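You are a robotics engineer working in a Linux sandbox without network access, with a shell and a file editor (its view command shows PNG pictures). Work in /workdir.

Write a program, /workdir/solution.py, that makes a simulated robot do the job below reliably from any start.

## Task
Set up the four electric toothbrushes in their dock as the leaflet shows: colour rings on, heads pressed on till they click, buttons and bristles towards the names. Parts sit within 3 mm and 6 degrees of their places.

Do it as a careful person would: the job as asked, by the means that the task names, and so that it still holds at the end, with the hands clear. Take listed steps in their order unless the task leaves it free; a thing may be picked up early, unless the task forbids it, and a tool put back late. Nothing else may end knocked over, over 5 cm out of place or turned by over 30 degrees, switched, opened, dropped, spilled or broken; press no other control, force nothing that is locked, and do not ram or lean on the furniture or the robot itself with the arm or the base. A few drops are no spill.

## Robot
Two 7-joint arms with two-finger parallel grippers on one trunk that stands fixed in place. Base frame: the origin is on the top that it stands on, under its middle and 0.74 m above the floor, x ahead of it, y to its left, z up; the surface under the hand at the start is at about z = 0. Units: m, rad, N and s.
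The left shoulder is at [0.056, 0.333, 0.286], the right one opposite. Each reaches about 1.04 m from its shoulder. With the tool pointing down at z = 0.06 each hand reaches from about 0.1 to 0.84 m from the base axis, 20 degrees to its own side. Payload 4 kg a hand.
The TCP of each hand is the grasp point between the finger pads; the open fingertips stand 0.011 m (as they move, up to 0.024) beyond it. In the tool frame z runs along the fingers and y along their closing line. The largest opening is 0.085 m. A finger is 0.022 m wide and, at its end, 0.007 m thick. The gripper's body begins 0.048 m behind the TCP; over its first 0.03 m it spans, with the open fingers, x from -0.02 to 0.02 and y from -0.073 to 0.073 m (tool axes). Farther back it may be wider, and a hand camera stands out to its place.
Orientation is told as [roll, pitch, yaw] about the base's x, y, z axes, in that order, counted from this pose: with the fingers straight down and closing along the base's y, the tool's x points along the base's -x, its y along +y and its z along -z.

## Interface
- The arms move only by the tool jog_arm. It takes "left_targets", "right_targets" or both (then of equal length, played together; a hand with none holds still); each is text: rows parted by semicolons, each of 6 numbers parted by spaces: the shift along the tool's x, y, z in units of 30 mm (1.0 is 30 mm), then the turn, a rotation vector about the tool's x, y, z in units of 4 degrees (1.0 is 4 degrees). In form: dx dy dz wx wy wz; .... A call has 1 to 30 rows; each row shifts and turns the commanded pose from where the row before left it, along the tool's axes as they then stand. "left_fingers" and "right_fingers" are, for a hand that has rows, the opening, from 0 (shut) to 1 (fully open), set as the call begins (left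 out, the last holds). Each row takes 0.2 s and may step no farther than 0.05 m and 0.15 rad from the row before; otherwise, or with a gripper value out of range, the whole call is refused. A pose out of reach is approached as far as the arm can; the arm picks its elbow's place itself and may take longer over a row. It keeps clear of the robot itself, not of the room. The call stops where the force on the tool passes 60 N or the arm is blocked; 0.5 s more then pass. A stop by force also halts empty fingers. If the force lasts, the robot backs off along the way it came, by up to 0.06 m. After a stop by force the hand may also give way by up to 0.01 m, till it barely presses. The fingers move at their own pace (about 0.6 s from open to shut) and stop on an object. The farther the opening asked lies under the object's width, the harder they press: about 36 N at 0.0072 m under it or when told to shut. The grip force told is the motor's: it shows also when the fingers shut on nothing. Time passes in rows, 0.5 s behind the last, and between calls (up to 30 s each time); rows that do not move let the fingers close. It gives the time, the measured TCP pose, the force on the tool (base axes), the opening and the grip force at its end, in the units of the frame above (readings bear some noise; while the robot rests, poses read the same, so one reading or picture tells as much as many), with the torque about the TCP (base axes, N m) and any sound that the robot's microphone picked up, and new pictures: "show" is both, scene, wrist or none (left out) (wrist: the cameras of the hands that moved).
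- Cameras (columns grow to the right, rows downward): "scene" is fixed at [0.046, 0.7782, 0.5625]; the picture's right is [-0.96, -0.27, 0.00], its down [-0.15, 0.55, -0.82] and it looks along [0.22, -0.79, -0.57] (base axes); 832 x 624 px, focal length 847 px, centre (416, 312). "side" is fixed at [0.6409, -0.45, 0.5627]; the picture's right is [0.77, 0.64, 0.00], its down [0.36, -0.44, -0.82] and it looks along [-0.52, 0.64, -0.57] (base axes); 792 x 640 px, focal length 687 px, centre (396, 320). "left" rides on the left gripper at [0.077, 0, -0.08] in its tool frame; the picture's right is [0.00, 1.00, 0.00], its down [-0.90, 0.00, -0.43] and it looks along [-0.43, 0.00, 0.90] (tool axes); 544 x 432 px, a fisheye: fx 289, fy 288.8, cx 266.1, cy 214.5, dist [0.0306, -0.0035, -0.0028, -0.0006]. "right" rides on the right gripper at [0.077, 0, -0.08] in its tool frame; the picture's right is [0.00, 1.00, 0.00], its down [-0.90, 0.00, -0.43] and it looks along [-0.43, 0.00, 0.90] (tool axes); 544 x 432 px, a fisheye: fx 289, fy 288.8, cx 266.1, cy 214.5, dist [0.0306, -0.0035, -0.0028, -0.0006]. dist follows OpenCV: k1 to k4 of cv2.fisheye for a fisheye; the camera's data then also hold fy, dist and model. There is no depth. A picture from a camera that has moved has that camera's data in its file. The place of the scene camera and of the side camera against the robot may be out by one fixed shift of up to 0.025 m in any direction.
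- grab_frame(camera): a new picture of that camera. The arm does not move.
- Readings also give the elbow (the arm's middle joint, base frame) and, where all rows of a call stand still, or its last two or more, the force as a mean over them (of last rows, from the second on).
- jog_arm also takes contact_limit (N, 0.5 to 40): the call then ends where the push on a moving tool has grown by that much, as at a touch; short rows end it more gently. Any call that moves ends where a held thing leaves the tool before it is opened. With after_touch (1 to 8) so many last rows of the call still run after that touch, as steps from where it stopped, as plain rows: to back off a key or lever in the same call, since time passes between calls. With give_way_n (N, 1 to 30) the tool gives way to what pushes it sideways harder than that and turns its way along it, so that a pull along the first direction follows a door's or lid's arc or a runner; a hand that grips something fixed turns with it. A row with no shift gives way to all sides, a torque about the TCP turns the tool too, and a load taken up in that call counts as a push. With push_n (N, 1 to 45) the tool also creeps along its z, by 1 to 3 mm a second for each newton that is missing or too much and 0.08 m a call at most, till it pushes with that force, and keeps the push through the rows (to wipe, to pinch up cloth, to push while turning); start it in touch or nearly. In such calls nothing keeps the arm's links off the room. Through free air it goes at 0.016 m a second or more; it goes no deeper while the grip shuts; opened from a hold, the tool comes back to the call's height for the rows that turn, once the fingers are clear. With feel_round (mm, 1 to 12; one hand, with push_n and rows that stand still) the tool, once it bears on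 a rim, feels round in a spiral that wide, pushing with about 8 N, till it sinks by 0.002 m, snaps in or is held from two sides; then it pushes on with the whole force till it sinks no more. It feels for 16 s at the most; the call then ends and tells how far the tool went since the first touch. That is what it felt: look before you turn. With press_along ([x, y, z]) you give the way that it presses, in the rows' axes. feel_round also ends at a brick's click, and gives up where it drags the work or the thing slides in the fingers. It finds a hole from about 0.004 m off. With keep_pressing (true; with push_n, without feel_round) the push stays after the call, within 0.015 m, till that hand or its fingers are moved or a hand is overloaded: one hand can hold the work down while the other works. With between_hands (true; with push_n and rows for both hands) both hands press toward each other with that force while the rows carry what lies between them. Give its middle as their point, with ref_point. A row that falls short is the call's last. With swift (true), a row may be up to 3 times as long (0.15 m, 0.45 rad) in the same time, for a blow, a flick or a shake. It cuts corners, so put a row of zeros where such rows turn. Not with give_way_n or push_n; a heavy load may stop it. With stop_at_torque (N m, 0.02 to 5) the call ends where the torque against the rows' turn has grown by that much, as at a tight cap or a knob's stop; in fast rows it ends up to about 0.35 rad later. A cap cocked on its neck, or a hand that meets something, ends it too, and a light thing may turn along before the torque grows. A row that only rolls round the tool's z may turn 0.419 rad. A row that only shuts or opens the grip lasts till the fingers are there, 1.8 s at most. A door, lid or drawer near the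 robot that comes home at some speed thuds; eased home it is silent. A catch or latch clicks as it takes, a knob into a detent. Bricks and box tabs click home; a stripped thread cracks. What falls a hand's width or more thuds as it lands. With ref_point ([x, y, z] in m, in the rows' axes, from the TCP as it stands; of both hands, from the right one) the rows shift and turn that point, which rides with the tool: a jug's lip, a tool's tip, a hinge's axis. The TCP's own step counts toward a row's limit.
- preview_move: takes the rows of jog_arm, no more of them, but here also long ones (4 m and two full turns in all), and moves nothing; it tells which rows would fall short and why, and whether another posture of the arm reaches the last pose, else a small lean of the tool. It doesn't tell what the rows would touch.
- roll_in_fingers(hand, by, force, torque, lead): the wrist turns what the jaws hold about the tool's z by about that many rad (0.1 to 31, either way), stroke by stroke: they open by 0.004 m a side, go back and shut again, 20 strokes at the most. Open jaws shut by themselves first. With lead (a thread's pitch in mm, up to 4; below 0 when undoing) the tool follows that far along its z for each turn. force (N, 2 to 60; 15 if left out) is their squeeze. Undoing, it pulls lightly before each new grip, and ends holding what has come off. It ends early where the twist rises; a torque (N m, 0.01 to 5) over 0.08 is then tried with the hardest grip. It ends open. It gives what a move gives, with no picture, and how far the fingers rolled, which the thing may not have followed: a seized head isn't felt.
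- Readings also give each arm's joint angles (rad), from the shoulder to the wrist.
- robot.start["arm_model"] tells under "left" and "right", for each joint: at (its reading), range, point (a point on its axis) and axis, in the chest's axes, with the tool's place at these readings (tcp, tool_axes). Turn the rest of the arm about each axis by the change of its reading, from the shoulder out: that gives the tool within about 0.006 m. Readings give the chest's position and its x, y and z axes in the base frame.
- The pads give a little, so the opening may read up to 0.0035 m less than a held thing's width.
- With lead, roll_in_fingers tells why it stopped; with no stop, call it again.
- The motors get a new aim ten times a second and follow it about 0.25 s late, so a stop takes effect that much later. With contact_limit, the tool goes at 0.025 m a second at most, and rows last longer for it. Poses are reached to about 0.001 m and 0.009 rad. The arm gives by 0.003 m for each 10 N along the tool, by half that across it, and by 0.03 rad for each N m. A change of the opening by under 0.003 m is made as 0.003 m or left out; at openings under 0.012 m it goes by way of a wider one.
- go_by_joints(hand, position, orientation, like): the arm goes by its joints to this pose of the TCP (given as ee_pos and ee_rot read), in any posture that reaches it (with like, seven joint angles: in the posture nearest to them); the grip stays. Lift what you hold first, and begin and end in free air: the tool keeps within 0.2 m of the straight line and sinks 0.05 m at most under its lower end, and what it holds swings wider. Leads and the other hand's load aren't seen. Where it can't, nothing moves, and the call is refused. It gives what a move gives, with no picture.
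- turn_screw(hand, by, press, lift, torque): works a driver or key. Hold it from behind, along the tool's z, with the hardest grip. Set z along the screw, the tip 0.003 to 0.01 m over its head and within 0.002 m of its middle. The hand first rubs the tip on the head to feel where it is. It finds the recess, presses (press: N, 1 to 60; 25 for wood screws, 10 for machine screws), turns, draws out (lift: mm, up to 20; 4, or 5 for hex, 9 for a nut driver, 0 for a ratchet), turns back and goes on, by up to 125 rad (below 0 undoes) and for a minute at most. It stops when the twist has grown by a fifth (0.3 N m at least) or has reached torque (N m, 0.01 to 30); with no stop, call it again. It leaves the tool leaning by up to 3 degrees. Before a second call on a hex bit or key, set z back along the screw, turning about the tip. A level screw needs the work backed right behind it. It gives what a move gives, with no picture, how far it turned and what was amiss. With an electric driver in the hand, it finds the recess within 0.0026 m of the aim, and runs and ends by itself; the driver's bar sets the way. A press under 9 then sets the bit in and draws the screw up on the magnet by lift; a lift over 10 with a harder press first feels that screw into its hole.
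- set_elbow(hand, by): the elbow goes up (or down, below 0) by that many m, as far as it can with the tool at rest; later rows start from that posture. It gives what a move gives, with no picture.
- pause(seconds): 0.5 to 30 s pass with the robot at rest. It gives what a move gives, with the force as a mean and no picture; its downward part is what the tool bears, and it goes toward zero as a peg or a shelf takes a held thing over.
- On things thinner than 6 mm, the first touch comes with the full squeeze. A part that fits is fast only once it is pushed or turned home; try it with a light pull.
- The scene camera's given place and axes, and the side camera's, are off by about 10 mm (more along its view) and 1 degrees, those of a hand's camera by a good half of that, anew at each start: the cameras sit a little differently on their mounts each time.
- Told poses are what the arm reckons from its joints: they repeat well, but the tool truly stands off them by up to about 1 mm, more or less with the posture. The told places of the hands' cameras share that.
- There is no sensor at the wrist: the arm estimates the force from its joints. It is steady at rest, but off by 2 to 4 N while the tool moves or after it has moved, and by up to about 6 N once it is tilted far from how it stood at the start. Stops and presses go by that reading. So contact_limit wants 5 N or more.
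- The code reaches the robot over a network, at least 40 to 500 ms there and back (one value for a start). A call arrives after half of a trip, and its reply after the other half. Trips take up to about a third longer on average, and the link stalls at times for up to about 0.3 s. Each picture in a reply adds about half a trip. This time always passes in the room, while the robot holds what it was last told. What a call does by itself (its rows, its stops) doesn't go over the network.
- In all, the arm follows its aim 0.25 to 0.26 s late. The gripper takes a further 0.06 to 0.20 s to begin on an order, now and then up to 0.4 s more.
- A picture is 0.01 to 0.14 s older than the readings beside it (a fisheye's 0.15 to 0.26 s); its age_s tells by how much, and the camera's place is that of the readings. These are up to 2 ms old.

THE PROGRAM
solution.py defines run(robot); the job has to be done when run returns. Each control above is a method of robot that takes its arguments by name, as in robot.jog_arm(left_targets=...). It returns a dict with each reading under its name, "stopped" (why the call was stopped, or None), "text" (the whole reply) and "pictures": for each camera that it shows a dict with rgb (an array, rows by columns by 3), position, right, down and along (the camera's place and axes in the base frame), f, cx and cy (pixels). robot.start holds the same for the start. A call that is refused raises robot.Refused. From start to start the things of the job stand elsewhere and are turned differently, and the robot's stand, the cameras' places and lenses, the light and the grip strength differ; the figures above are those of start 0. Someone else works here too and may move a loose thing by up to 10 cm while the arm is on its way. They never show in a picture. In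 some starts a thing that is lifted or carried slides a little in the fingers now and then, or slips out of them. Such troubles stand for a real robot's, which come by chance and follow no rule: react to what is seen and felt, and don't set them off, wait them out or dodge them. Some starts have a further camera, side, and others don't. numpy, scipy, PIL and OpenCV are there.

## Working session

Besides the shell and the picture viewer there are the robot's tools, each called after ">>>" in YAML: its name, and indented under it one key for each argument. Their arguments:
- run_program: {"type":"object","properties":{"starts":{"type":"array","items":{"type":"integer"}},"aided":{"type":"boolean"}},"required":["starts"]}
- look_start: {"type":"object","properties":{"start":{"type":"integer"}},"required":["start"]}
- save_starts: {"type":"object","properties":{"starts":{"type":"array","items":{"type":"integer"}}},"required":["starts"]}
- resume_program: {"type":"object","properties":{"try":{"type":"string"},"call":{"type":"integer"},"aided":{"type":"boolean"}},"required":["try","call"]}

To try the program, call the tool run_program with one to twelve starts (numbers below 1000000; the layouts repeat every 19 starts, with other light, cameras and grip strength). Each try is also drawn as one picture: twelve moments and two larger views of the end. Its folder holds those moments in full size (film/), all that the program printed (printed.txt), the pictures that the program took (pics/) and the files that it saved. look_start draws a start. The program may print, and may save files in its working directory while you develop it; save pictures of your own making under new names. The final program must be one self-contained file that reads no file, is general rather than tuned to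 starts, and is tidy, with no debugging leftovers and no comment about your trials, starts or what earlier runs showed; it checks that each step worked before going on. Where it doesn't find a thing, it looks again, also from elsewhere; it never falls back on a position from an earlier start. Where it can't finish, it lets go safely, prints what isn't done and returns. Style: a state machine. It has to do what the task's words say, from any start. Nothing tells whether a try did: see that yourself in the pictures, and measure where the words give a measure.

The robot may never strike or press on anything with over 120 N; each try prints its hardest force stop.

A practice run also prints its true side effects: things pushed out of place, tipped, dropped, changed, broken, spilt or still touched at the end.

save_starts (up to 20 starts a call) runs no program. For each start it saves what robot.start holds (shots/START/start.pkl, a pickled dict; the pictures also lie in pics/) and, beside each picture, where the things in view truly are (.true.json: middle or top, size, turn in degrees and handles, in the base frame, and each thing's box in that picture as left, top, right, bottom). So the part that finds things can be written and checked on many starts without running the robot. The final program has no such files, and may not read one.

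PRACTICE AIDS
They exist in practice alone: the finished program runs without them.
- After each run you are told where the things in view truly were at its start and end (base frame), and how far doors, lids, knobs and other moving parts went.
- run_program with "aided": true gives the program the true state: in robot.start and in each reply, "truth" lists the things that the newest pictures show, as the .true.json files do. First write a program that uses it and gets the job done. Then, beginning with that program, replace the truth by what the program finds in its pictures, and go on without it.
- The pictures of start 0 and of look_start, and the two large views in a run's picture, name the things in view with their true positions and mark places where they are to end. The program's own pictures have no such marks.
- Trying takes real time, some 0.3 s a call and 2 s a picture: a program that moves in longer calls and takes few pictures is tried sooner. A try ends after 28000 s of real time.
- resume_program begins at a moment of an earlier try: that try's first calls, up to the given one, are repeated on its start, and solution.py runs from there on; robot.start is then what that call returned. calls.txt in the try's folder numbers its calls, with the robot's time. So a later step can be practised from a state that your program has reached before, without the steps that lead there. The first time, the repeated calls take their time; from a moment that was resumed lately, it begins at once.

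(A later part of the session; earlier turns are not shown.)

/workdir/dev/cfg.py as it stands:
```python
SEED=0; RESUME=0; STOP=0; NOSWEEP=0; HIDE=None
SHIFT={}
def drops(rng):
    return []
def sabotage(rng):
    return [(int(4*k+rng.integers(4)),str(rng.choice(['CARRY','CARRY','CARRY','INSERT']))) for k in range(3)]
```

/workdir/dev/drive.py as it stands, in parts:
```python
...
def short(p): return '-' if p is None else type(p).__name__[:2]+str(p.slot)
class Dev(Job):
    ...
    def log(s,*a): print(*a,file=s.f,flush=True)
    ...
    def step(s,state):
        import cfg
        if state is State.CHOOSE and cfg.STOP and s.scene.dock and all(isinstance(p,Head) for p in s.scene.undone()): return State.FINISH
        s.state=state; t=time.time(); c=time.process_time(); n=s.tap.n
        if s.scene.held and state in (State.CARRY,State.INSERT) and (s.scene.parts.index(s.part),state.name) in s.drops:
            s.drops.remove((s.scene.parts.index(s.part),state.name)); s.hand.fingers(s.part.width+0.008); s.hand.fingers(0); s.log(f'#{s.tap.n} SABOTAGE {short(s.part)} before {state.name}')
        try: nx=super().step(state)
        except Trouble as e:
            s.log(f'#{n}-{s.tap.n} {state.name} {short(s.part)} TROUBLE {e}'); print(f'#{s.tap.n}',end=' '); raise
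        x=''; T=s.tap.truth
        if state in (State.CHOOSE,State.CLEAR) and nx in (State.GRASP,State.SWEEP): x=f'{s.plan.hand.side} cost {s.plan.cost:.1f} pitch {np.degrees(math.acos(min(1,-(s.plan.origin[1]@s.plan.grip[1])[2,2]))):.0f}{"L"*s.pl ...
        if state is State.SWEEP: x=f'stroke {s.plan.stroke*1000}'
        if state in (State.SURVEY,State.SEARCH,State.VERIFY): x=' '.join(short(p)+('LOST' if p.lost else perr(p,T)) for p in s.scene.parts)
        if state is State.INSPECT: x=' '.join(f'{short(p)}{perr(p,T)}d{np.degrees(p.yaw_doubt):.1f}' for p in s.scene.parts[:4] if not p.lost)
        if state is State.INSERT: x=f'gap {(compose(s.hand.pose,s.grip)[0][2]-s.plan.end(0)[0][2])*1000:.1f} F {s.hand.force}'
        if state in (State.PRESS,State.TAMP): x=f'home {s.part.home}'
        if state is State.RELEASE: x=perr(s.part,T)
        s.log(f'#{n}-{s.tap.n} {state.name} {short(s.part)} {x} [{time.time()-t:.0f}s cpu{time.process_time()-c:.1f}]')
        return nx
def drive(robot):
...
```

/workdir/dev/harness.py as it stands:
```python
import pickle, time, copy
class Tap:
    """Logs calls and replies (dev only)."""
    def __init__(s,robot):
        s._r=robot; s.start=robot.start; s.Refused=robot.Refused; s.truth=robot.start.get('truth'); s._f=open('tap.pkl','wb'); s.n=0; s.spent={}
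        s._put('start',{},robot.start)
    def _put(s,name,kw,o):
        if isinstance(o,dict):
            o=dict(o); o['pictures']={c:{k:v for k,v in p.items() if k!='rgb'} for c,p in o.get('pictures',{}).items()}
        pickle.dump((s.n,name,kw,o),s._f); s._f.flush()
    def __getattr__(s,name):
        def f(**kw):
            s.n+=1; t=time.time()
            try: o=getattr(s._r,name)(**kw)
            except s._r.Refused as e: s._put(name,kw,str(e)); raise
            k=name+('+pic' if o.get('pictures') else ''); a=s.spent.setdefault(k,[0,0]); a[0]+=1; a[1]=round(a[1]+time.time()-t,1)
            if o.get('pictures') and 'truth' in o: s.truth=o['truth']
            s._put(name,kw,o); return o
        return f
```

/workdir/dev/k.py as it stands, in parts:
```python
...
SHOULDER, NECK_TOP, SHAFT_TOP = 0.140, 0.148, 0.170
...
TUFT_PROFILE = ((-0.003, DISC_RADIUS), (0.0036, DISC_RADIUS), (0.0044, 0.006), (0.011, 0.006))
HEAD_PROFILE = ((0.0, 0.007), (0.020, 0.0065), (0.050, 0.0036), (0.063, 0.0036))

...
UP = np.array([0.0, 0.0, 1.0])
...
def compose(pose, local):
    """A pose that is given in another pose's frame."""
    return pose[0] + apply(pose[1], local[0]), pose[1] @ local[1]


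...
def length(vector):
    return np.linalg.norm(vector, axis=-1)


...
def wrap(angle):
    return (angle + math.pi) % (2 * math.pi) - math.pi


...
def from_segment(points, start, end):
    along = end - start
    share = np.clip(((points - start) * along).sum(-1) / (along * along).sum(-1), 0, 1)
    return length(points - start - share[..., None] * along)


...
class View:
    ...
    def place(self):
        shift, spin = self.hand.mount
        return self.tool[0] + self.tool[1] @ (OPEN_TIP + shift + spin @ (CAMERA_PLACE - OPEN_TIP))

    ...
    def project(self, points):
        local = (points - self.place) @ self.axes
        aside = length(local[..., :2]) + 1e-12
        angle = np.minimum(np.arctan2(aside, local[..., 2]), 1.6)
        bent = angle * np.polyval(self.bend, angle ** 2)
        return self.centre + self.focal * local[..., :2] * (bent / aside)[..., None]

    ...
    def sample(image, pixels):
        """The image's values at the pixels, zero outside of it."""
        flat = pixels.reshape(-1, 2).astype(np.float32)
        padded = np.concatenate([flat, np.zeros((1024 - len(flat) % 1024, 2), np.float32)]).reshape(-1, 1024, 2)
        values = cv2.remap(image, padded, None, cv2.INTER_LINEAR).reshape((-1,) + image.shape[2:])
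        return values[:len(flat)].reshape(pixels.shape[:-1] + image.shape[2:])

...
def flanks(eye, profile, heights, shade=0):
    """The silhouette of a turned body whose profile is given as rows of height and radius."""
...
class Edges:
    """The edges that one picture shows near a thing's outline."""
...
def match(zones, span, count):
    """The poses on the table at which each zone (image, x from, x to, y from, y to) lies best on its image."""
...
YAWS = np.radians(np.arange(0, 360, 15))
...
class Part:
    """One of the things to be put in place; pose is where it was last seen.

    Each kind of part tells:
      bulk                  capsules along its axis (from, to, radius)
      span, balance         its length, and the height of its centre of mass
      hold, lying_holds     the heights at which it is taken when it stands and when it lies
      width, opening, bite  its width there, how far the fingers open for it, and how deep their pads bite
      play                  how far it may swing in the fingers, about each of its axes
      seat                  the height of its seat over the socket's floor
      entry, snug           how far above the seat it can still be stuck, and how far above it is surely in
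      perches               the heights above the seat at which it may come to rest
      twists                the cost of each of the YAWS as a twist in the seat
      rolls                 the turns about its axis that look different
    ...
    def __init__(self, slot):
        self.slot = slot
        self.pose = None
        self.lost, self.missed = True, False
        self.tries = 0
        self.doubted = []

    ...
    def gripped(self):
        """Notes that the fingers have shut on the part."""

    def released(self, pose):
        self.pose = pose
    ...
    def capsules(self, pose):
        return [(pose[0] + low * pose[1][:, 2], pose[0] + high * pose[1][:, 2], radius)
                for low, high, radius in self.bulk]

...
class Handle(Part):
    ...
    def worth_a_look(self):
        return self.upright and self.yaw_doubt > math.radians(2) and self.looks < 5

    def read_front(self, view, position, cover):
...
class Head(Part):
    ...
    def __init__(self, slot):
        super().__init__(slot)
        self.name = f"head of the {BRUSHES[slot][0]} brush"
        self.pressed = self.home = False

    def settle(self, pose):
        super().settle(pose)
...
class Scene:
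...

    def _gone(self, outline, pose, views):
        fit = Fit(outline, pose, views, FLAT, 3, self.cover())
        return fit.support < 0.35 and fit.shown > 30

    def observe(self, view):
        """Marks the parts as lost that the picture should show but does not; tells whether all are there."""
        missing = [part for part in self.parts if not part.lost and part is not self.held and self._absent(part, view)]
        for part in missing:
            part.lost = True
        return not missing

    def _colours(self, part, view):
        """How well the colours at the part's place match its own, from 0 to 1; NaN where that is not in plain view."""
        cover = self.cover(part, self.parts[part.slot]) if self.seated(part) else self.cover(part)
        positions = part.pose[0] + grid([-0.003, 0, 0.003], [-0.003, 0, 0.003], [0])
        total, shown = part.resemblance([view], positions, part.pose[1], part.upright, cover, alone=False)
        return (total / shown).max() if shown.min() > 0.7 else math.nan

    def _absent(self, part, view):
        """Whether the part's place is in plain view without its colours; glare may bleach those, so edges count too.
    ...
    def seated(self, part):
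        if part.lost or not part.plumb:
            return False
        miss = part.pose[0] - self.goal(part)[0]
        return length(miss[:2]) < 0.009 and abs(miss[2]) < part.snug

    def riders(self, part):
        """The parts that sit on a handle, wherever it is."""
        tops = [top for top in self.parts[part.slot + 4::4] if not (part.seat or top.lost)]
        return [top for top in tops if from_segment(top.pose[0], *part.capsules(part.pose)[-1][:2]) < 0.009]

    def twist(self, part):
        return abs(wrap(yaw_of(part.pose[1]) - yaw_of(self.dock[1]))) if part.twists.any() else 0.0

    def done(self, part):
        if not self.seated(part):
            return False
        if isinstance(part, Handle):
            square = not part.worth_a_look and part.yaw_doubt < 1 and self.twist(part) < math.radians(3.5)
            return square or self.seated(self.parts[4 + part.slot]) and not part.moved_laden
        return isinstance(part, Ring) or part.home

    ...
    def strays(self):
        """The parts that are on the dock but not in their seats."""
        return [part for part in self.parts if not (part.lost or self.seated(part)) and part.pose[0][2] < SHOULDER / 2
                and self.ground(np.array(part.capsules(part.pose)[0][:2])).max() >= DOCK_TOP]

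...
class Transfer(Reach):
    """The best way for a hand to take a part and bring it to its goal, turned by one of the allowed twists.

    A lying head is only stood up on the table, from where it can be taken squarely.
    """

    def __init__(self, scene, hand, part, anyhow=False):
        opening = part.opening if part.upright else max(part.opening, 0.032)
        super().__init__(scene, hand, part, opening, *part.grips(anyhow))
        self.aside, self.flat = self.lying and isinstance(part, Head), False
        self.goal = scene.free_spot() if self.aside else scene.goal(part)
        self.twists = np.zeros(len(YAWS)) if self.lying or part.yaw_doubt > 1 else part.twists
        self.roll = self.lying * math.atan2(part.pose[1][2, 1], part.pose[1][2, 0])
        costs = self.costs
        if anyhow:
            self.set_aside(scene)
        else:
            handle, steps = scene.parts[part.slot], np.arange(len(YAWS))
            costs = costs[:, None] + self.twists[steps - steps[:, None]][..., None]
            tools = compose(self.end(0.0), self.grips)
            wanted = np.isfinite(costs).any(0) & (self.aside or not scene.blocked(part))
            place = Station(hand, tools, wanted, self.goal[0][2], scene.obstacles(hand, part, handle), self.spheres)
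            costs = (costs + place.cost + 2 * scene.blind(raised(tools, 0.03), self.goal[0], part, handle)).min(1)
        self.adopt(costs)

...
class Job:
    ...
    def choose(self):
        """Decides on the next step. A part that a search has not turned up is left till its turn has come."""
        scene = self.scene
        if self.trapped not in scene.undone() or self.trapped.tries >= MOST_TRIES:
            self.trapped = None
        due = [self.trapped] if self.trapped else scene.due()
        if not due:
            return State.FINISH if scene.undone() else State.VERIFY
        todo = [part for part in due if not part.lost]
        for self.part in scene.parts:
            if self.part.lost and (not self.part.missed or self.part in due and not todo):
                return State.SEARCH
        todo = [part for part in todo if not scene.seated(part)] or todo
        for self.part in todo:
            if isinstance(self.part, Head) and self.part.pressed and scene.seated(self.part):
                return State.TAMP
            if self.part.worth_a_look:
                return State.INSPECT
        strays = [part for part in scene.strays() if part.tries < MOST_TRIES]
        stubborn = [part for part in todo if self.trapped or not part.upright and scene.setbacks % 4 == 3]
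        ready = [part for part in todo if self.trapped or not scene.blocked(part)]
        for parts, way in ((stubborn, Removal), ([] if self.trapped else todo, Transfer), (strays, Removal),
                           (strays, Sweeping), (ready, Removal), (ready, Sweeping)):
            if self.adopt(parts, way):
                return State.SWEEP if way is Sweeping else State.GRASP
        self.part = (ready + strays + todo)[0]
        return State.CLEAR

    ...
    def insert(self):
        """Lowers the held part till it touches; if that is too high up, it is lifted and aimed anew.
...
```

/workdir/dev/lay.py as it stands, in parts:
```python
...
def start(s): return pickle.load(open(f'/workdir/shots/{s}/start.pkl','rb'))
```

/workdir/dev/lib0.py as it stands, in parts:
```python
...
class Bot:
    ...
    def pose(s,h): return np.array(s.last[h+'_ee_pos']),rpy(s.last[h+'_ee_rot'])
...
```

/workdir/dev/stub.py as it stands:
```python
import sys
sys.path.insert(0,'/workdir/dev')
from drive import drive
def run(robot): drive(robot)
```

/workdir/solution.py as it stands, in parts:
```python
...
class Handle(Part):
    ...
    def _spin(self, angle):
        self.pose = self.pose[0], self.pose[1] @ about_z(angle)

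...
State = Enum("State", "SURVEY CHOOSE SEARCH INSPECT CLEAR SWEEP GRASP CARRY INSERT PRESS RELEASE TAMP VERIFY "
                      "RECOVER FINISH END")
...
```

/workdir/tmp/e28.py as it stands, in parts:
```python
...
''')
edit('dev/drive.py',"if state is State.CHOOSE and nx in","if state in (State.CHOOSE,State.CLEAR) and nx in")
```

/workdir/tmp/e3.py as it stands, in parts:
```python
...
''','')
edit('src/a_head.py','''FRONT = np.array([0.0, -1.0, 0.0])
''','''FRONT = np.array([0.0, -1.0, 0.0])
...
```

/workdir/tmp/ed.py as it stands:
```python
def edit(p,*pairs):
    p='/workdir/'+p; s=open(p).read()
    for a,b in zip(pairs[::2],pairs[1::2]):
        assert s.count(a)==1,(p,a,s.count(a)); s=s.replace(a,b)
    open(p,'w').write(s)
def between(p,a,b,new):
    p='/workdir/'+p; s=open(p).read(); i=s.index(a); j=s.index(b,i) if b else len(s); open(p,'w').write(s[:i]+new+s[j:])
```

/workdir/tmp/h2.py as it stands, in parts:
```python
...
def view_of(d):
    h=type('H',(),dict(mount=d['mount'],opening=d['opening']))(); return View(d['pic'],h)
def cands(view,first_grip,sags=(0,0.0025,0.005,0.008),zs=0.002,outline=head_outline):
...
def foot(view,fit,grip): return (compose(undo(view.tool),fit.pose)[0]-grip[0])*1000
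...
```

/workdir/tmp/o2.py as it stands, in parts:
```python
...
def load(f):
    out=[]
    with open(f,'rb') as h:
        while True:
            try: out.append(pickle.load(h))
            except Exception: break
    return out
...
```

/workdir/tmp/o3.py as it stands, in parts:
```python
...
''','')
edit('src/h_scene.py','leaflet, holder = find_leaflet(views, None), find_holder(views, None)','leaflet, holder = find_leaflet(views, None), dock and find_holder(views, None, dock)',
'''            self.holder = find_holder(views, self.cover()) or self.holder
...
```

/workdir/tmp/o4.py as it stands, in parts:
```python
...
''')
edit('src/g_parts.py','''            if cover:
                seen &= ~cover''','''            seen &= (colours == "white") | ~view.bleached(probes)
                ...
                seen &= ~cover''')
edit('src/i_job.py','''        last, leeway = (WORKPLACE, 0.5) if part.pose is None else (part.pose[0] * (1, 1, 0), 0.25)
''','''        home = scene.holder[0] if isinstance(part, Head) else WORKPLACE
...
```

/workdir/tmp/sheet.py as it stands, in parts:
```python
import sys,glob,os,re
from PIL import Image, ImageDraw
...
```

View /workdir/tmp/v1.png

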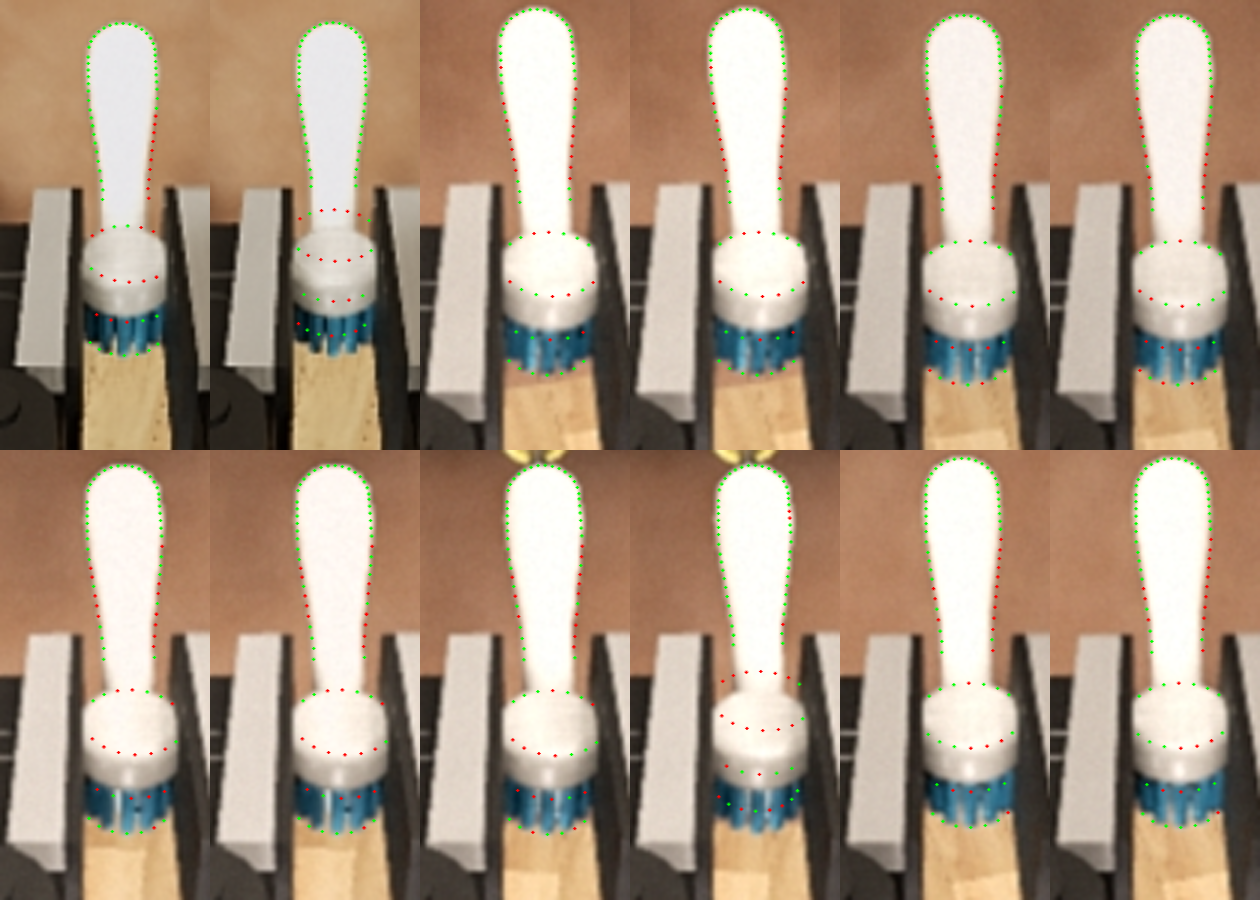

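```bash
cd /workdir/tmp; export OPENBLAS_NUM_THREADS=1; cat > h3.py <<'E'
from h2 import *
hs=np.arange(0.002,0.060,0.003); A=[]
for d in D:
    v=view_of(d); f=cands(v,d['first_grip'],sags=(0,))[0][2]
    if f.support<0.55 or d['state']!='GRASP': continue
    e=Edges(v,lambda eye:flanks(eye,HEAD_PROFILE,hs),f.pose,3,None)
    if len(e.points)!=2*len(hs): 
        z=((e.points-f.pose[0])@f.pose[1])[:,2]
    z=((e.points-f.pose[0])@f.pose[1])[:,2]; mm=e.offset/length(e.gain)*1000
    row=[np.mean(mm[(abs(z-h)<0.001)&e.found]) if ((abs(z-h)<0.001)&e.found).sum()==2 else np.nan for h in hs]
    peak=v.sample(v.light,v.project(f.pose[0]+0.02*f.pose[1][:,2])[None]).mean()
    A.append([peak]+row)
A=np.array(A); np.set_printoptions(precision=2)
print(len(A)); print(hs*1000); print(np.interp(hs,*np.transpose(HEAD_PROFILE))*1000)
for lo,hi in((0,0.6),(0.6,0.85),(0.85,1.1)):
    m=(A[:,0]>lo)&(A[:,0]<=hi); print(lo,m.sum(),np.nanmedian(A[m,1:],0))
E
python h3.py 2>&1 | grep -v Warn
```

```text
47
[ 2.  5.  8. 11. 14. 17. 20. 23. 26. 29. 32. 35. 38. 41. 44. 47. 50. 53. 56. 59.]
[6.95 6.88 6.8  6.72 6.65 6.58 6.5  6.21 5.92 5.63 5.34 5.05 4.76 4.47 4.18 3.89 3.6  3.6  3.6  3.6 ]
0 9 [ 0.19  0.27  0.42  0.42  0.23  0.1  -0.19 -0.18 -0.22 -0.15 -0.28 -0.24 -0.23 -0.23 -0.23 -0.28 -0.11 -0.29 -0.25  0.06]
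0.6 12 [ 0.08  0.22  0.28  0.28  0.13 -0.09 -0.24 -0.26 -0.21 -0.32 -0.25 -0.34 -0.33 -0.32 -0.41 -0.32 -0.16 -0.31 -0.29 -0.38]
0.85 26 [ 0.1   0.14  0.21  0.19  0.09 -0.09 -0.38 -0.36 -0.35 -0.38 -0.41 -0.38 -0.4  -0.45 -0.48 -0.32 -0.13 -0.21 -0.3  -0.36]
```

```bash
cd /workdir/tmp; export OPENBLAS_NUM_THREADS=1; cat > h4.py <<'E'
from h2 import *
import k
from multiprocessing import Pool
NEW=((0.0,0.007),(0.011,0.007),(0.048,0.0035),(0.063,0.0035)); OLD=k.HEAD_PROFILE
def one(a):
    d,prof=a; k.HEAD_PROFILE=prof; v=view_of(d); g=d['first_grip']; out={}
    for s in (0,0.003,0.006):
        gs=(g[0]+s*g[1][:,2],g[1])
        out[s]=[(c[0],c[1],c[2].strength,c[2].support,foot(v,c[2],g),-c[2].change[2]) for c in cands(v,gs)]
    return out
if __name__=='__main__':
    with Pool(2) as P: R={n:P.map(one,[(d,p) for d in D]) for n,p in(('old',OLD),('new',NEW))}
    pickle.dump(R,open('h4.pkl','wb'))
E
time python h4.py; cat > h5.py <<'E'
import pickle,numpy as np
np.set_printoptions(precision=1,suppress=True,linewidth=220)
R=pickle.load(open('h4.pkl','rb'))
for n in R:
  ref=[max([c for c in o[0] if c[0]==0],key=lambda c:c[2]/(1+2*c[1]))[4] for o in R[n]]
  print(n,'strength',np.mean([max(c[2] for c in o[0] if c[0]==0) for o in R[n]]).round(1),'zero-sag foot',np.mean(ref,0),np.std(ref,0))
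  for name,rule in (('20 start',lambda c:1+20*c[0]),('40 start',lambda c:1+40*c[0]),('20 fit',lambda c:1+20*abs(c[0]+c[5])),('40 fit',lambda c:1+40*abs(c[0]+c[5])),('70 fit',lambda c:1+70*abs(c[0]+c[5]))):
    s=''
    for sag in (0,0.003,0.006):
        E=np.array([max(o[sag],key=lambda c:c[2]*(c[3]>0.3)/(rule(c)+2*c[1]))[4]-r for o,r in zip(R[n],ref)])
        s+=f' | sag {sag}: x>1 {np.mean(abs(E[:,0])>1)*100:.0f}% x>1.5 {np.mean(abs(E[:,0])>1.5)*100:.0f}% z>2 {np.mean(abs(E[:,2])>2)*100:.0f}%'
    print('  ',name,s)
E
python h5.py
```

```text
old strength 115.9 zero-sag foot [ 0.4 -0.4 -0.1] [0.5 1.4 0.4]
   20 start  | sag 0: x>1 6% x>1.5 5% z>2 9% | sag 0.003: x>1 7% x>1.5 5% z>2 9% | sag 0.006: x>1 8% x>1.5 4% z>2 9%
   40 start  | sag 0: x>1 2% x>1.5 1% z>2 4% | sag 0.003: x>1 6% x>1.5 1% z>2 9% | sag 0.006: x>1 21% x>1.5 17% z>2 21%
   20 fit  | sag 0: x>1 9% x>1.5 6% z>2 12% | sag 0.003: x>1 9% x>1.5 6% z>2 9% | sag 0.006: x>1 6% x>1.5 4% z>2 7%
   40 fit  | sag 0: x>1 3% x>1.5 2% z>2 5% | sag 0.003: x>1 6% x>1.5 2% z>2 8% | sag 0.006: x>1 22% x>1.5 19% z>2 23%
   70 fit  | sag 0: x>1 1% x>1.5 1% z>2 3% | sag 0.003: x>1 12% x>1.5 1% z>2 16% | sag 0.006: x>1 56% x>1.5 53% z>2 57%
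new strength 126.1 zero-sag foot [ 0.4 -0.4 -0.2] [0.4 1.4 0.5]
   20 start  | sag 0: x>1 1% x>1.5 1% z>2 1% | sag 0.003: x>1 4% x>1.5 0% z>2 5% | sag 0.006: x>1 12% x>1.5 7% z>2 12%
   40 start  | sag 0: x>1 1% x>1.5 1% z>2 1% | sag 0.003: x>1 10% x>1.5 0% z>2 13% | sag 0.006: x>1 28% x>1.5 22% z>2 28%
   20 fit  | sag 0: x>1 1% x>1.5 1% z>2 1% | sag 0.003: x>1 3% x>1.5 0% z>2 4% | sag 0.006: x>1 7% x>1.5 5% z>2 8%
   40 fit  | sag 0: x>1 0% x>1.5 0% z>2 0% | sag 0.003: x>1 9% x>1.5 0% z>2 10% | sag 0.006: x>1 29% x>1.5 22% z>2 30%
   70 fit  | sag 0: x>1 0% x>1.5 0% z>2 0% | sag 0.003: x>1 24% x>1.5 1% z>2 28% | sag 0.006: x>1 58% x>1.5 53% z>2 60%
real	2m1.675s
user	3m37.913s
sys	0m0.418s
```

```bash
cd /workdir; cat > tmp/g3.py <<'E'
import re,glob,numpy as np,sys
rel=[];est=[]
for f in sorted(glob.glob('/workdir/runs/*/log.txt')):
    if int(f.split('/')[3][:3])<15: continue
    placed={}
    for l in open(f):
        m=re.match(r'#\S+ RELEASE Ha(\d) \(\S+?,\S+?,\S+?,(\S+?)°',l)
        if m: placed[m.group(1)]=float(m.group(2)); rel.append(float(m.group(2)))
        if ' INSPECT ' in l:
            for s,a,d in re.findall(r'Ha(\d)\(\S+?,\S+?,\S+?,(\S+?)°\S*?\)d(\S+)',l):
                if s in placed and float(d)<2: est.append((placed.pop(s),float(a),float(d),f.split('/')[3]))
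rel=np.array(rel); print('placed twist',*zip(*np.unique(np.minimum(abs(rel),9).astype(int),return_counts=True)))
E=np.array([e[:3] for e in est]); print('estimate error',*zip(*np.unique(np.minimum(abs(E[:,1]),9).astype(int),return_counts=True)))
print('estimated twist',*zip(*np.unique(np.minimum(abs(E[:,0]-E[:,1]),9).astype(int),return_counts=True)))
print([e for e in est if abs(e[1])>=3 or 3<=abs(e[0])<9])
E
python tmp/g3.py | sed 's/np.int64//g'; cd tmp; python sheet.py 053_start1063 66 260 10
```

```text
placed twist ((0), (68)) ((1), (58)) ((2), (28)) ((3), (9)) ((4), (5)) ((5), (5)) ((6), (9)) ((7), (5)) ((9), (35))
estimate error ((0), (77)) ((1), (78)) ((2), (20)) ((3), (2)) ((5), (1)) ((6), (1))
estimated twist ((0), (43)) ((1), (72)) ((2), (27)) ((3), (8)) ((4), (2)) ((5), (5)) ((6), (4)) ((7), (1)) ((8), (1)) ((9), (16))
[(-5.0, -0.0, 1.5, '015_start44'), (7.0, 1.0, 1.5, '015_start50'), (-5.0, 0.0, 1.3, '015_start50'), (4.0, 0.0, 1.6, '015_start51'), (4.0, -1.0, 1.6, '016_start45'), (5.0, -1.0, 1.8, '016_start51'), (3.0, 0.0, 1.4, '016_start53'), (-6.0, 0.0, 1.3, '016_start54'), (3.0, 1.0, 1.6, '016_start55'), (-1.0, -3.0, 1.5, '016_start56'), (3.0, -0.0, 1.4, '016_start62'), (3.0, 0.0, 1.3, '016_start62'), (3.0, 0.0, 1.5, '024_start74'), (-7.0, -1.0, 1.6, '028_start80'), (3.0, -1.0, 1.5, '028_start80'), (1.0, -6.0, 1.8, '032_start83'), (-0.0, -5.0, 1.6, '032_start83'), (-3.0, -3.0, 1.7, '032_start83'), (4.0, 2.0, 1.5, '038_start128'), (7.0, 2.0, 1.4, '039_start128')]
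56 (1630, 774)
```

View /workdir/tmp/sheet.png

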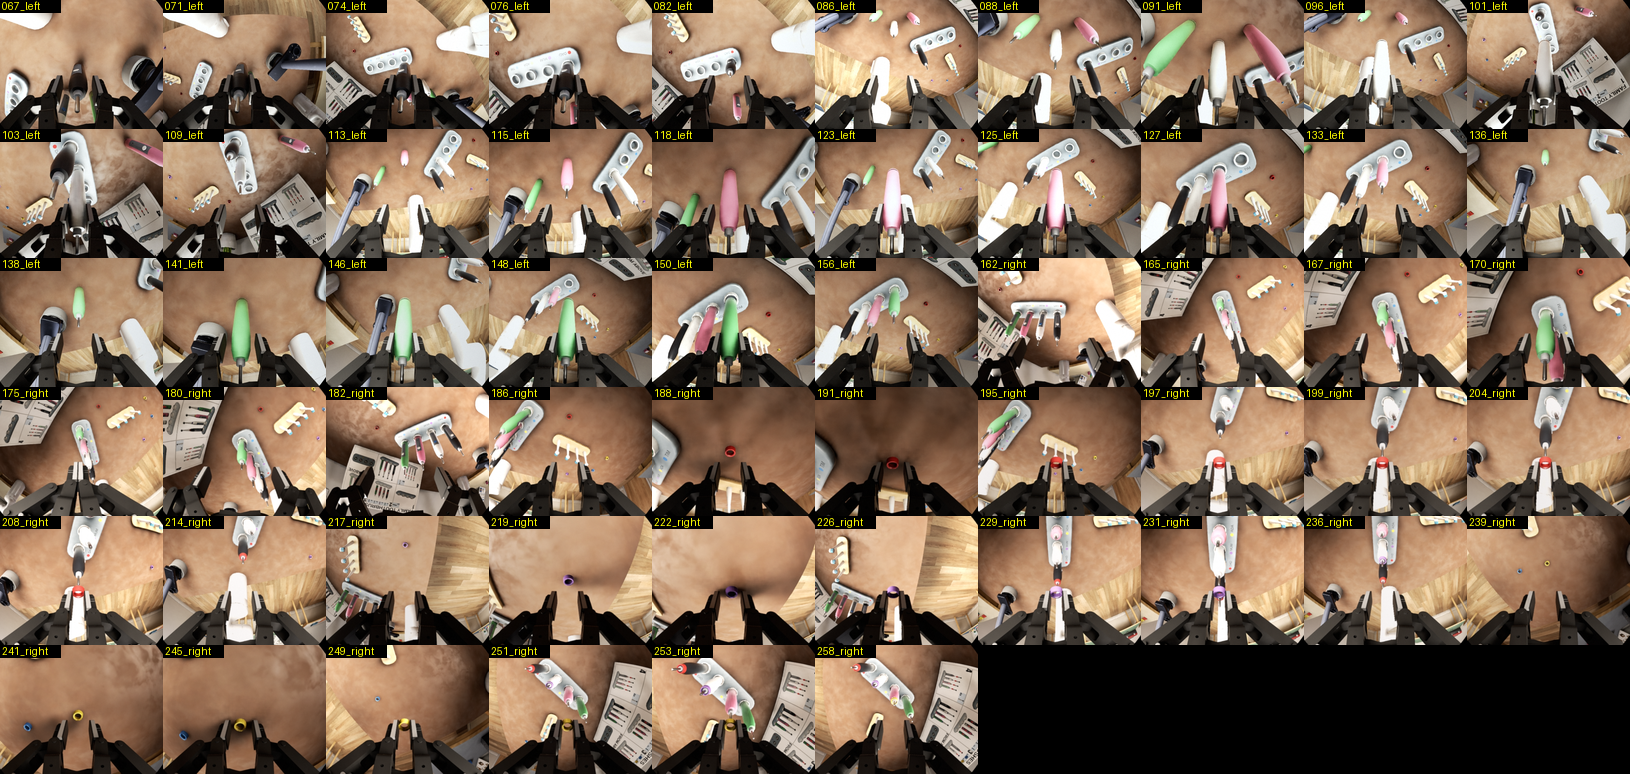

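```bash
cd /workdir; cp -r src src_bak12; cd tmp; python - <<'E'
from ed import *
edit('src/a_head.py',"HEAD_PROFILE = ((0.0, 0.007), (0.020, 0.0065), (0.050, 0.0036), (0.063, 0.0036))",
"HEAD_PROFILE = ((0.0, 0.007), (0.011, 0.007), (0.048, 0.0035), (0.063, 0.0035))")
edit('src/g_parts.py',
'''    """One of the things to be put in place; pose is where it was last seen.

''','''    """One of the things to be put in place; pose is where it was last seen.

    A ring is home once it has been seen in its seat, a head once it has clicked.

''',
'''        self.lost, self.missed = True, False
''','''        self.lost, self.missed, self.home = True, False, False
''',
'''        """Notes that the fingers have shut on the part."""
''','''        """Notes that the fingers have shut on the part."""
        self.home = False
''',
'''        return self.upright and self.yaw_doubt > math.radians(2) and self.looks < 5
''','''        """A handle that has taken more than one try is looked at from more than one place."""
        return self.upright and self.yaw_doubt > math.radians(2 if self.tries < 2 else 1.25) and self.looks < 5
''',
'''        self.pressed = self.home = False

    def settle''','''        self.pressed = False

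    def settle''')
edit('src/h_scene.py',
'''    def _gone(self, outline''','''    def follow_handles(self):
        """A head that has clicked, and the ring under it, are wherever their handle is."""
        for top in self.parts[4:]:
            handle, _, head = self.parts[top.slot::4]
            if head.home and not handle.lost:
                top.settle(compose(handle.pose, (top.seat * UP, np.eye(3))))

    def _gone(self, outline''',
'''        missing = [part for part in self.parts if not part.lost and part is not self.held and self._absent(part, view)]
''','''        for ring in self.parts[4:8]:
            ring.home = ring.home or self.seated(ring) and self._colours(ring, view) > 0.3
        loose = [part for part in self.parts if not (part.lost or part is self.held or self.captive(part))]
        missing = [part for part in loose if self._absent(part, view)]
''',
'''    def riders(self, part):
        """The parts that sit on a handle, wherever it is."""
        tops = [top for top in self.parts[part.slot + 4::4] if not (part.seat or top.lost)]
        return [top for top in tops if from_segment(top.pose[0], *part.capsules(part.pose)[-1][:2]) < 0.009]
''','''    def captive(self, part):
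        """Whether the part cannot leave its handle: the head has clicked, or the ring is home and its handle seated."""
        handle, _, head = self.parts[part.slot::4]
        return part is not handle and (head.home or part.home and self.seated(part) and self.seated(handle))

    def riders(self, part):
        """The parts that sit on a handle, wherever it is."""
        shaft = part.capsules(part.pose)[-1][:2]
        tops = [top for top in self.parts[part.slot + 4::4] if not (part.seat or top.lost)]
        return [top for top in tops if self.captive(top) or from_segment(top.pose[0], *shaft) < 0.009]
''',
'math.radians(3.5)','math.radians(3)',
'''        return [part for part in self.parts if not (part.lost or self.seated(part)) and part.pose[0][2] < SHOULDER / 2
''','''        loose = [part for part in self.parts if not (part.lost or self.seated(part) or self.captive(part))]
        return [part for part in loose if part.pose[0][2] < SHOULDER / 2
''',
'''    A lying head is only stood up on the table, from where it can be taken squarely.
''','''    A lying head is only stood up on the table, from where it can be taken squarely. A part that is taken out of its
    seat has to go back at least twice as square as it was.
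''',
'''        self.twists = np.zeros(len(YAWS)) if self.lying or part.yaw_doubt > 1 else part.twists
''','''        worse = scene.seated(part) and np.abs(wrap(YAWS)) > scene.twist(part) / 2
        self.twists = np.zeros(len(YAWS)) if self.lying or part.yaw_doubt > 1 else np.where(worse, np.inf, part.twists)
''')
edit('src/i_job.py',
'''        scene = self.scene
        if self.trapped not in''','''        scene = self.scene
        scene.follow_handles()
        if self.trapped not in''')
E
cd ..; cat src/*.py > dev/k.py; awk 'length>120{print FILENAME": "FNR}' src/*.py; python -c "
import sys; sys.path.insert(0,'dev'); import k; print('ok')"; grep -n "HEAD_PROFILE" src/*.py
```

```text
ok
src/a_head.py:35:HEAD_PROFILE = ((0.0, 0.007), (0.011, 0.007), (0.048, 0.0035), (0.063, 0.0035))
src/e_fit.py:224:    stem = np.concatenate([flanks(eye, HEAD_PROFILE, np.arange(0.002, 0.056, 0.003)),
```

```bash
cd /workdir; python - <<'E'
s=open('dev/drive.py').read()
a="        s.state=state; t=time.time()"
s=s.replace(a,'''        if state is State.CHOOSE and getattr(cfg,'LADEN',0) and not getattr(s,'laden',0) and sum(p.home for p in s.scene.parts[8:])==3:
            s.laden=1; rng=np.random.default_rng(int(abs(s.tap.start['left_ee_pos'][0]+s.tap.start['right_ee_pos'][1])*1e4)); h=s.scene.parts[rng.choice([p.slot for p in s.scene.parts[8:] if p.home])]
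            h.moved_laden=True; h._spin(math.radians(rng.choice([100,-100,40]))); h.yaw_doubt=0.015; drop=rng.uniform()<0.5
            if drop: s.drops.append((h.slot,'INSERT'))
            s.log(f'#{s.tap.n} SABOTAGE laden {short(h)} twist {np.degrees(s.scene.twist(h)):.0f} drop {drop}')
'''+a)
open('dev/drive.py','w').write(s)
E
echo "LADEN=1" >> dev/cfg.py; cp dev/stub.py solution.py
```

```text
(no output)
```

>>> run_program:
  starts: [157,158,159,160,1088]
  aided: true

```text
start 157: the program ran to its end; ended at 1173 s after 469 calls; force stops 0; side effects: none; picture: runs/059_start157/film.png
truly, at the start (base frame, m): toothbrush dock middle [0.191, 0.235, 0.017], turned -84.0 degrees; black toothbrush handle middle [0.051, 0.504, 0.085], turned -44.0 degrees; red brush ring middle [0.07, 0.039, 0.004], turned 69.0 degrees; white toothbrush handle middle [0.319, 0.317, 0.085], turned -118.0 degrees; purple brush ring middle [0.074, 0.181, 0.004], turned 77.0 degrees; pink toothbrush handle middle [0.132, 0.459, 0.085], turned -74.0 degrees; yellow brush ring middle [0.094, -0.134, 0.004], turned 113.0 degrees; green toothbrush handle middle [0.229, 0.492, 0.085], turned -120.0 degrees; blue brush ring middle [-0.043, 0.21, 0.004], turned -86.0 degrees; fresh brush head middle [0.22, 0.051, 0.05], turned -111.0 degrees; fresh brush head middle [0.206, 0.014, 0.05], turned -111.0 degrees; fresh brush head middle [0.192, -0.023, 0.05], turned -111.0 degrees; fresh brush head middle [0.178, -0.061, 0.05], turned -111.0 degrees; leaflet middle [0.47, 0.36, 0.133], turned -94.0 degrees; brush head holder middle [0.201, -0.005, 0.014], turned -111.0 degrees; ninth socket switch middle [0.709, -0.155, 0.287], turned to -7.0 degrees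 (shut -7.0, open 7.0)
truly, at the end (base frame, m): toothbrush dock middle [0.191, 0.235, 0.017], turned -84.0 degrees; black toothbrush handle middle [0.19, 0.326, 0.105], turned -82.0 degrees; red brush ring middle [0.19, 0.325, 0.164], turned -44.0 degrees; white toothbrush handle middle [0.196, 0.266, 0.105], turned -84.0 degrees; purple brush ring middle [0.196, 0.266, 0.164], turned 85.0 degrees; pink toothbrush handle middle [0.203, 0.206, 0.105], turned -84.0 degrees; yellow brush ring middle [0.203, 0.206, 0.164], turned -14.0 degrees; green toothbrush handle middle [0.209, 0.147, 0.105], turned -83.0 degrees; blue brush ring middle [0.209, 0.147, 0.164], turned -111.0 degrees; fresh brush head middle [0.188, 0.326, 0.207], turned -85.0 degrees; fresh brush head middle [0.208, 0.147, 0.208], turned -87.0 degrees; fresh brush head middle [0.194, 0.266, 0.207], turned -84.0 degrees; fresh brush head middle [0.201, 0.206, 0.207], turned -87.0 degrees
truly, parts that move: ninth socket switch turns from -7 (shut) to 7 (open) degrees: -7 at the start, -7 to -7 on the way, -7 at the end; hobby room window sash turns from 0 (shut) to 80 (open) degrees: 0 at the start, 0 to 0 on the way, 0 at the end
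All four toothbrushes are set up.
1178s cpu 216 calls 469

start 158: the program ran to its end; ended at 1056 s after 473 calls; force stops 0; side effects: none; picture: runs/059_start158/film.png
truly, at the start (base frame, m): toothbrush dock middle [0.34, -0.245, 0.017], turned -5.0 degrees; black toothbrush handle middle [0.07, -0.205, 0.085], turned -48.0 degrees; red brush ring middle [0.627, -0.555, 0.004], turned 86.0 degrees; white toothbrush handle middle [0.177, -0.137, 0.085], turned -81.0 degrees; purple brush ring middle [0.305, -0.457, 0.004], turned 141.0 degrees; pink toothbrush handle middle [0.131, -0.195, 0.085], turned 18.0 degrees; yellow brush ring middle [0.388, -0.47, 0.004], turned -143.0 degrees; green toothbrush handle middle [0.072, -0.057, 0.085], turned -25.0 degrees; blue brush ring middle [0.563, -0.338, 0.004], turned -145.0 degrees; fresh brush head middle [0.452, -0.427, 0.05], turned -22.0 degrees; fresh brush head middle [0.489, -0.442, 0.05], turned -22.0 degrees; fresh brush head middle [0.527, -0.456, 0.05], turned -22.0 degrees; fresh brush head middle [0.564, -0.471, 0.05], turned -22.0 degrees; leaflet middle [0.566, -0.069, 0.133], turned -56.0 degrees; brush head holder middle [0.509, -0.447, 0.014], turned -22.0 degrees
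truly, at the end (base frame, m): toothbrush dock middle [0.34, -0.245, 0.017], turned -5.0 degrees; black toothbrush handle middle [0.251, -0.228, 0.105], turned -5.0 degrees; red brush ring middle [0.252, -0.229, 0.164], turned -117.0 degrees; white toothbrush handle middle [0.312, -0.234, 0.105], turned -6.0 degrees; purple brush ring middle [0.312, -0.234, 0.164], turned -177.0 degrees; pink toothbrush handle middle [0.371, -0.24, 0.105], turned -6.0 degrees; yellow brush ring middle [0.372, -0.24, 0.164], turned -71.0 degrees; green toothbrush handle middle [0.43, -0.245, 0.105], turned -5.0 degrees; blue brush ring middle [0.431, -0.245, 0.164], turned -135.0 degrees; fresh brush head middle [0.251, -0.23, 0.207], turned -6.0 degrees; fresh brush head middle [0.312, -0.236, 0.207], turned -5.0 degrees; fresh brush head middle [0.371, -0.242, 0.207], turned -4.0 degrees; fresh brush head middle [0.431, -0.247, 0.206], turned -1.0 degrees
truly, parts that move: ninth socket switch turns from -7 (shut) to 7 (open) degrees: -7 at the start, -7 to -7 on the way, -7 at the end
All four toothbrushes are set up.
1235s cpu 262 calls 473

start 159: the program ran to its end; ended at 1492 s after 586 calls; force stops 0; side effects: none; picture: runs/059_start159/film.png
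truly, at the start (base frame, m): toothbrush dock middle [0.249, 0.211, 0.017], turned 10.0 degrees; black toothbrush handle middle [0.16, 0.37, 0.085], turned -59.0 degrees; red brush ring middle [0.314, 0.053, 0.004], turned -110.0 degrees; white toothbrush handle middle [0.298, 0.354, 0.085], turned -130.0 degrees; purple brush ring middle [0.146, -0.171, 0.004], turned -13.0 degrees; pink toothbrush handle middle [0.226, 0.376, 0.085], turned -74.0 degrees; yellow brush ring middle [0.207, 0.033, 0.004], turned 12.0 degrees; green toothbrush handle middle [0.182, 0.315, 0.085], turned -111.0 degrees; blue brush ring middle [0.254, 0.094, 0.004], turned 63.0 degrees; fresh brush head middle [0.25, -0.068, 0.05], turned -87.0 degrees; fresh brush head middle [0.252, -0.108, 0.05], turned -87.0 degrees; fresh brush head middle [0.254, -0.147, 0.05], turned -87.0 degrees; fresh brush head middle [0.256, -0.187, 0.05], turned -87.0 degrees; leaflet middle [0.558, 0.15, 0.133], turned -94.0 degrees; brush head holder middle [0.255, -0.127, 0.014], turned -87.0 degrees
truly, at the end (base frame, m): toothbrush dock middle [0.249, 0.211, 0.017], turned 10.0 degrees; black toothbrush handle middle [0.159, 0.204, 0.105], turned 10.0 degrees; red brush ring middle [0.159, 0.205, 0.164], turned -83.0 degrees; white toothbrush handle middle [0.219, 0.213, 0.105], turned 10.0 degrees; purple brush ring middle [0.219, 0.213, 0.164], turned 132.0 degrees; pink toothbrush handle middle [0.278, 0.224, 0.105], turned 10.0 degrees; yellow brush ring middle [0.277, 0.224, 0.164], turned 6.0 degrees; green toothbrush handle middle [0.336, 0.234, 0.105], turned 10.0 degrees; blue brush ring middle [0.336, 0.234, 0.164], turned 151.0 degrees; fresh brush head middle [0.159, 0.202, 0.207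], turned 11.0 degrees; fresh brush head middle [0.337, 0.232, 0.207], turned 15.0 degrees; fresh brush head middle [0.219, 0.211, 0.206], turned 10.0 degrees; fresh brush head middle [0.278, 0.222, 0.207], turned 6.0 degrees
truly, parts that move: ninth socket switch turns from -7 (shut) to 7 (open) degrees: -7 at the start, -7 to -7 on the way, -7 at the end
#162 Trouble in CARRY: stopped (right hand): the held thing left the tool; the commanded pose is now the measured one
All four toothbrushes are set up.
1377s cpu 136 calls 586

start 160: the program ran to its end; ended at 977 s after 443 calls; force stops 0; side effects: none; picture: runs/059_start160/film.png
truly, at the start (base frame, m): toothbrush dock middle [0.291, -0.187, 0.017], turned 28.0 degrees; black toothbrush handle middle [0.04, -0.111, 0.085], turned -4.0 degrees; red brush ring middle [0.466, -0.577, 0.004], turned 125.0 degrees; white toothbrush handle middle [0.246, -0.042, 0.085], turned -98.0 degrees; purple brush ring middle [0.544, -0.46, 0.004], turned 135.0 degrees; pink toothbrush handle middle [0.116, -0.257, 0.085], turned -44.0 degrees; yellow brush ring middle [0.597, -0.529, 0.004], turned 76.0 degrees; green toothbrush handle middle [0.104, -0.051, 0.085], turned -77.0 degrees; blue brush ring middle [0.403, -0.594, 0.004], turned 172.0 degrees; fresh brush head middle [0.506, -0.214, 0.05], turned -51.0 degrees; fresh brush head middle [0.531, -0.245, 0.05], turned -51.0 degrees; fresh brush head middle [0.556, -0.276, 0.05], turned -51.0 degrees; fresh brush head middle [0.582, -0.307, 0.05], turned -51.0 degrees; leaflet middle [0.547, 0.003, 0.133], turned -47.0 degrees; brush head holder middle [0.545, -0.259, 0.014], turned -51.0 degrees; ninth socket switch middle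 [0.964, -0.104, 0.287], turned to -7.0 degrees (shut -7.0, open 7.0)
truly, at the end (base frame, m): toothbrush dock middle [0.291, -0.187, 0.017], turned 28.0 degrees; black toothbrush handle middle [0.209, -0.222, 0.105], turned 28.0 degrees; red brush ring middle [0.209, -0.222, 0.164], turned 108.0 degrees; white toothbrush handle middle [0.261, -0.195, 0.105], turned 29.0 degrees; purple brush ring middle [0.261, -0.195, 0.164], turned -91.0 degrees; pink toothbrush handle middle [0.315, -0.166, 0.105], turned 29.0 degrees; yellow brush ring middle [0.314, -0.166, 0.164], turned 133.0 degrees; green toothbrush handle middle [0.368, -0.138, 0.105], turned 27.0 degrees; blue brush ring middle [0.368, -0.138, 0.164], turned -84.0 degrees; fresh brush head middle [0.21, -0.224, 0.206], turned 27.0 degrees; fresh brush head middle [0.262, -0.196, 0.207], turned 29.0 degrees; fresh brush head middle [0.315, -0.168, 0.206], turned 27.0 degrees; fresh brush head middle [0.369, -0.139, 0.206], turned 29.0 degrees
truly, parts that move: ninth socket switch turns from -7 (shut) to 7 (open) degrees: -7 at the start, -7 to -7 on the way, -7 at the end
All four toothbrushes are set up.
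1064s cpu 95 calls 443

start 1088: the program ran to its end; ended at 865 s after 428 calls; force stops 0; side effects: none; picture: runs/059_start1088/film.png
truly, at the start (base frame, m): toothbrush dock middle [0.191, 0.235, 0.017], turned -84.0 degrees; black toothbrush handle middle [0.051, 0.504, 0.085], turned -44.0 degrees; red brush ring middle [0.07, 0.039, 0.004], turned 69.0 degrees; white toothbrush handle middle [0.319, 0.317, 0.085], turned -118.0 degrees; purple brush ring middle [0.074, 0.181, 0.004], turned 77.0 degrees; pink toothbrush handle middle [0.132, 0.459, 0.085], turned -74.0 degrees; yellow brush ring middle [0.094, -0.134, 0.004], turned 113.0 degrees; green toothbrush handle middle [0.229, 0.492, 0.085], turned -120.0 degrees; blue brush ring middle [-0.043, 0.21, 0.004], turned -86.0 degrees; fresh brush head middle [0.22, 0.051, 0.05], turned -111.0 degrees; fresh brush head middle [0.206, 0.014, 0.05], turned -111.0 degrees; fresh brush head middle [0.192, -0.023, 0.05], turned -111.0 degrees; fresh brush head middle [0.178, -0.061, 0.05], turned -111.0 degrees; leaflet middle [0.47, 0.36, 0.133], turned -94.0 degrees; brush head holder middle [0.201, -0.005, 0.014], turned -111.0 degrees; tenth socket switch middle [0.709, -0.185, 0.287], turned to 7.0 degrees (shut -7.0, open 7.0)
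truly, at the end (base frame, m): toothbrush dock middle [0.191, 0.235, 0.017], turned -84.0 degrees; black toothbrush handle middle [0.19, 0.326, 0.105], turned -84.0 degrees; red brush ring middle [0.19, 0.326, 0.164], turned -30.0 degrees; white toothbrush handle middle [0.197, 0.266, 0.105], turned -84.0 degrees; purple brush ring middle [0.197, 0.266, 0.164], turned 69.0 degrees; pink toothbrush handle middle [0.202, 0.207, 0.105], turned -84.0 degrees; yellow brush ring middle [0.203, 0.207, 0.164], turned -18.0 degrees; green toothbrush handle middle [0.209, 0.147, 0.105], turned -83.0 degrees; blue brush ring middle [0.209, 0.147, 0.164], turned -109.0 degrees; fresh brush head middle [0.2, 0.207, 0.207], turned -84.0 degrees; fresh brush head middle [0.188, 0.326, 0.208], turned -85.0 degrees; fresh brush head middle [0.207, 0.147, 0.206], turned -86.0 degrees; fresh brush head middle [0.195, 0.266, 0.207], turned -86.0 degrees
truly, parts that move: tenth socket switch turns from -7 (shut) to 7 (open) degrees: 7 at the start, 7 to 7 on the way, 7 at the end; ninth socket switch turns from -7 (shut) to 7 (open) degrees: -7 at the start, -7 to -7 on the way, -7 at the end
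The dock, the holder or the leaflet was not found; looking again.
#362 Trouble in GRASP: the pink handle is not as it was
All four toothbrushes are set up.
991s cpu 84 calls 428
```

```bash
cd /workdir; cp dev/solution_047.py solution.py; ls runs | tail -5
```

```text
059_start1088
059_start157
059_start158
059_start159
059_start160
```

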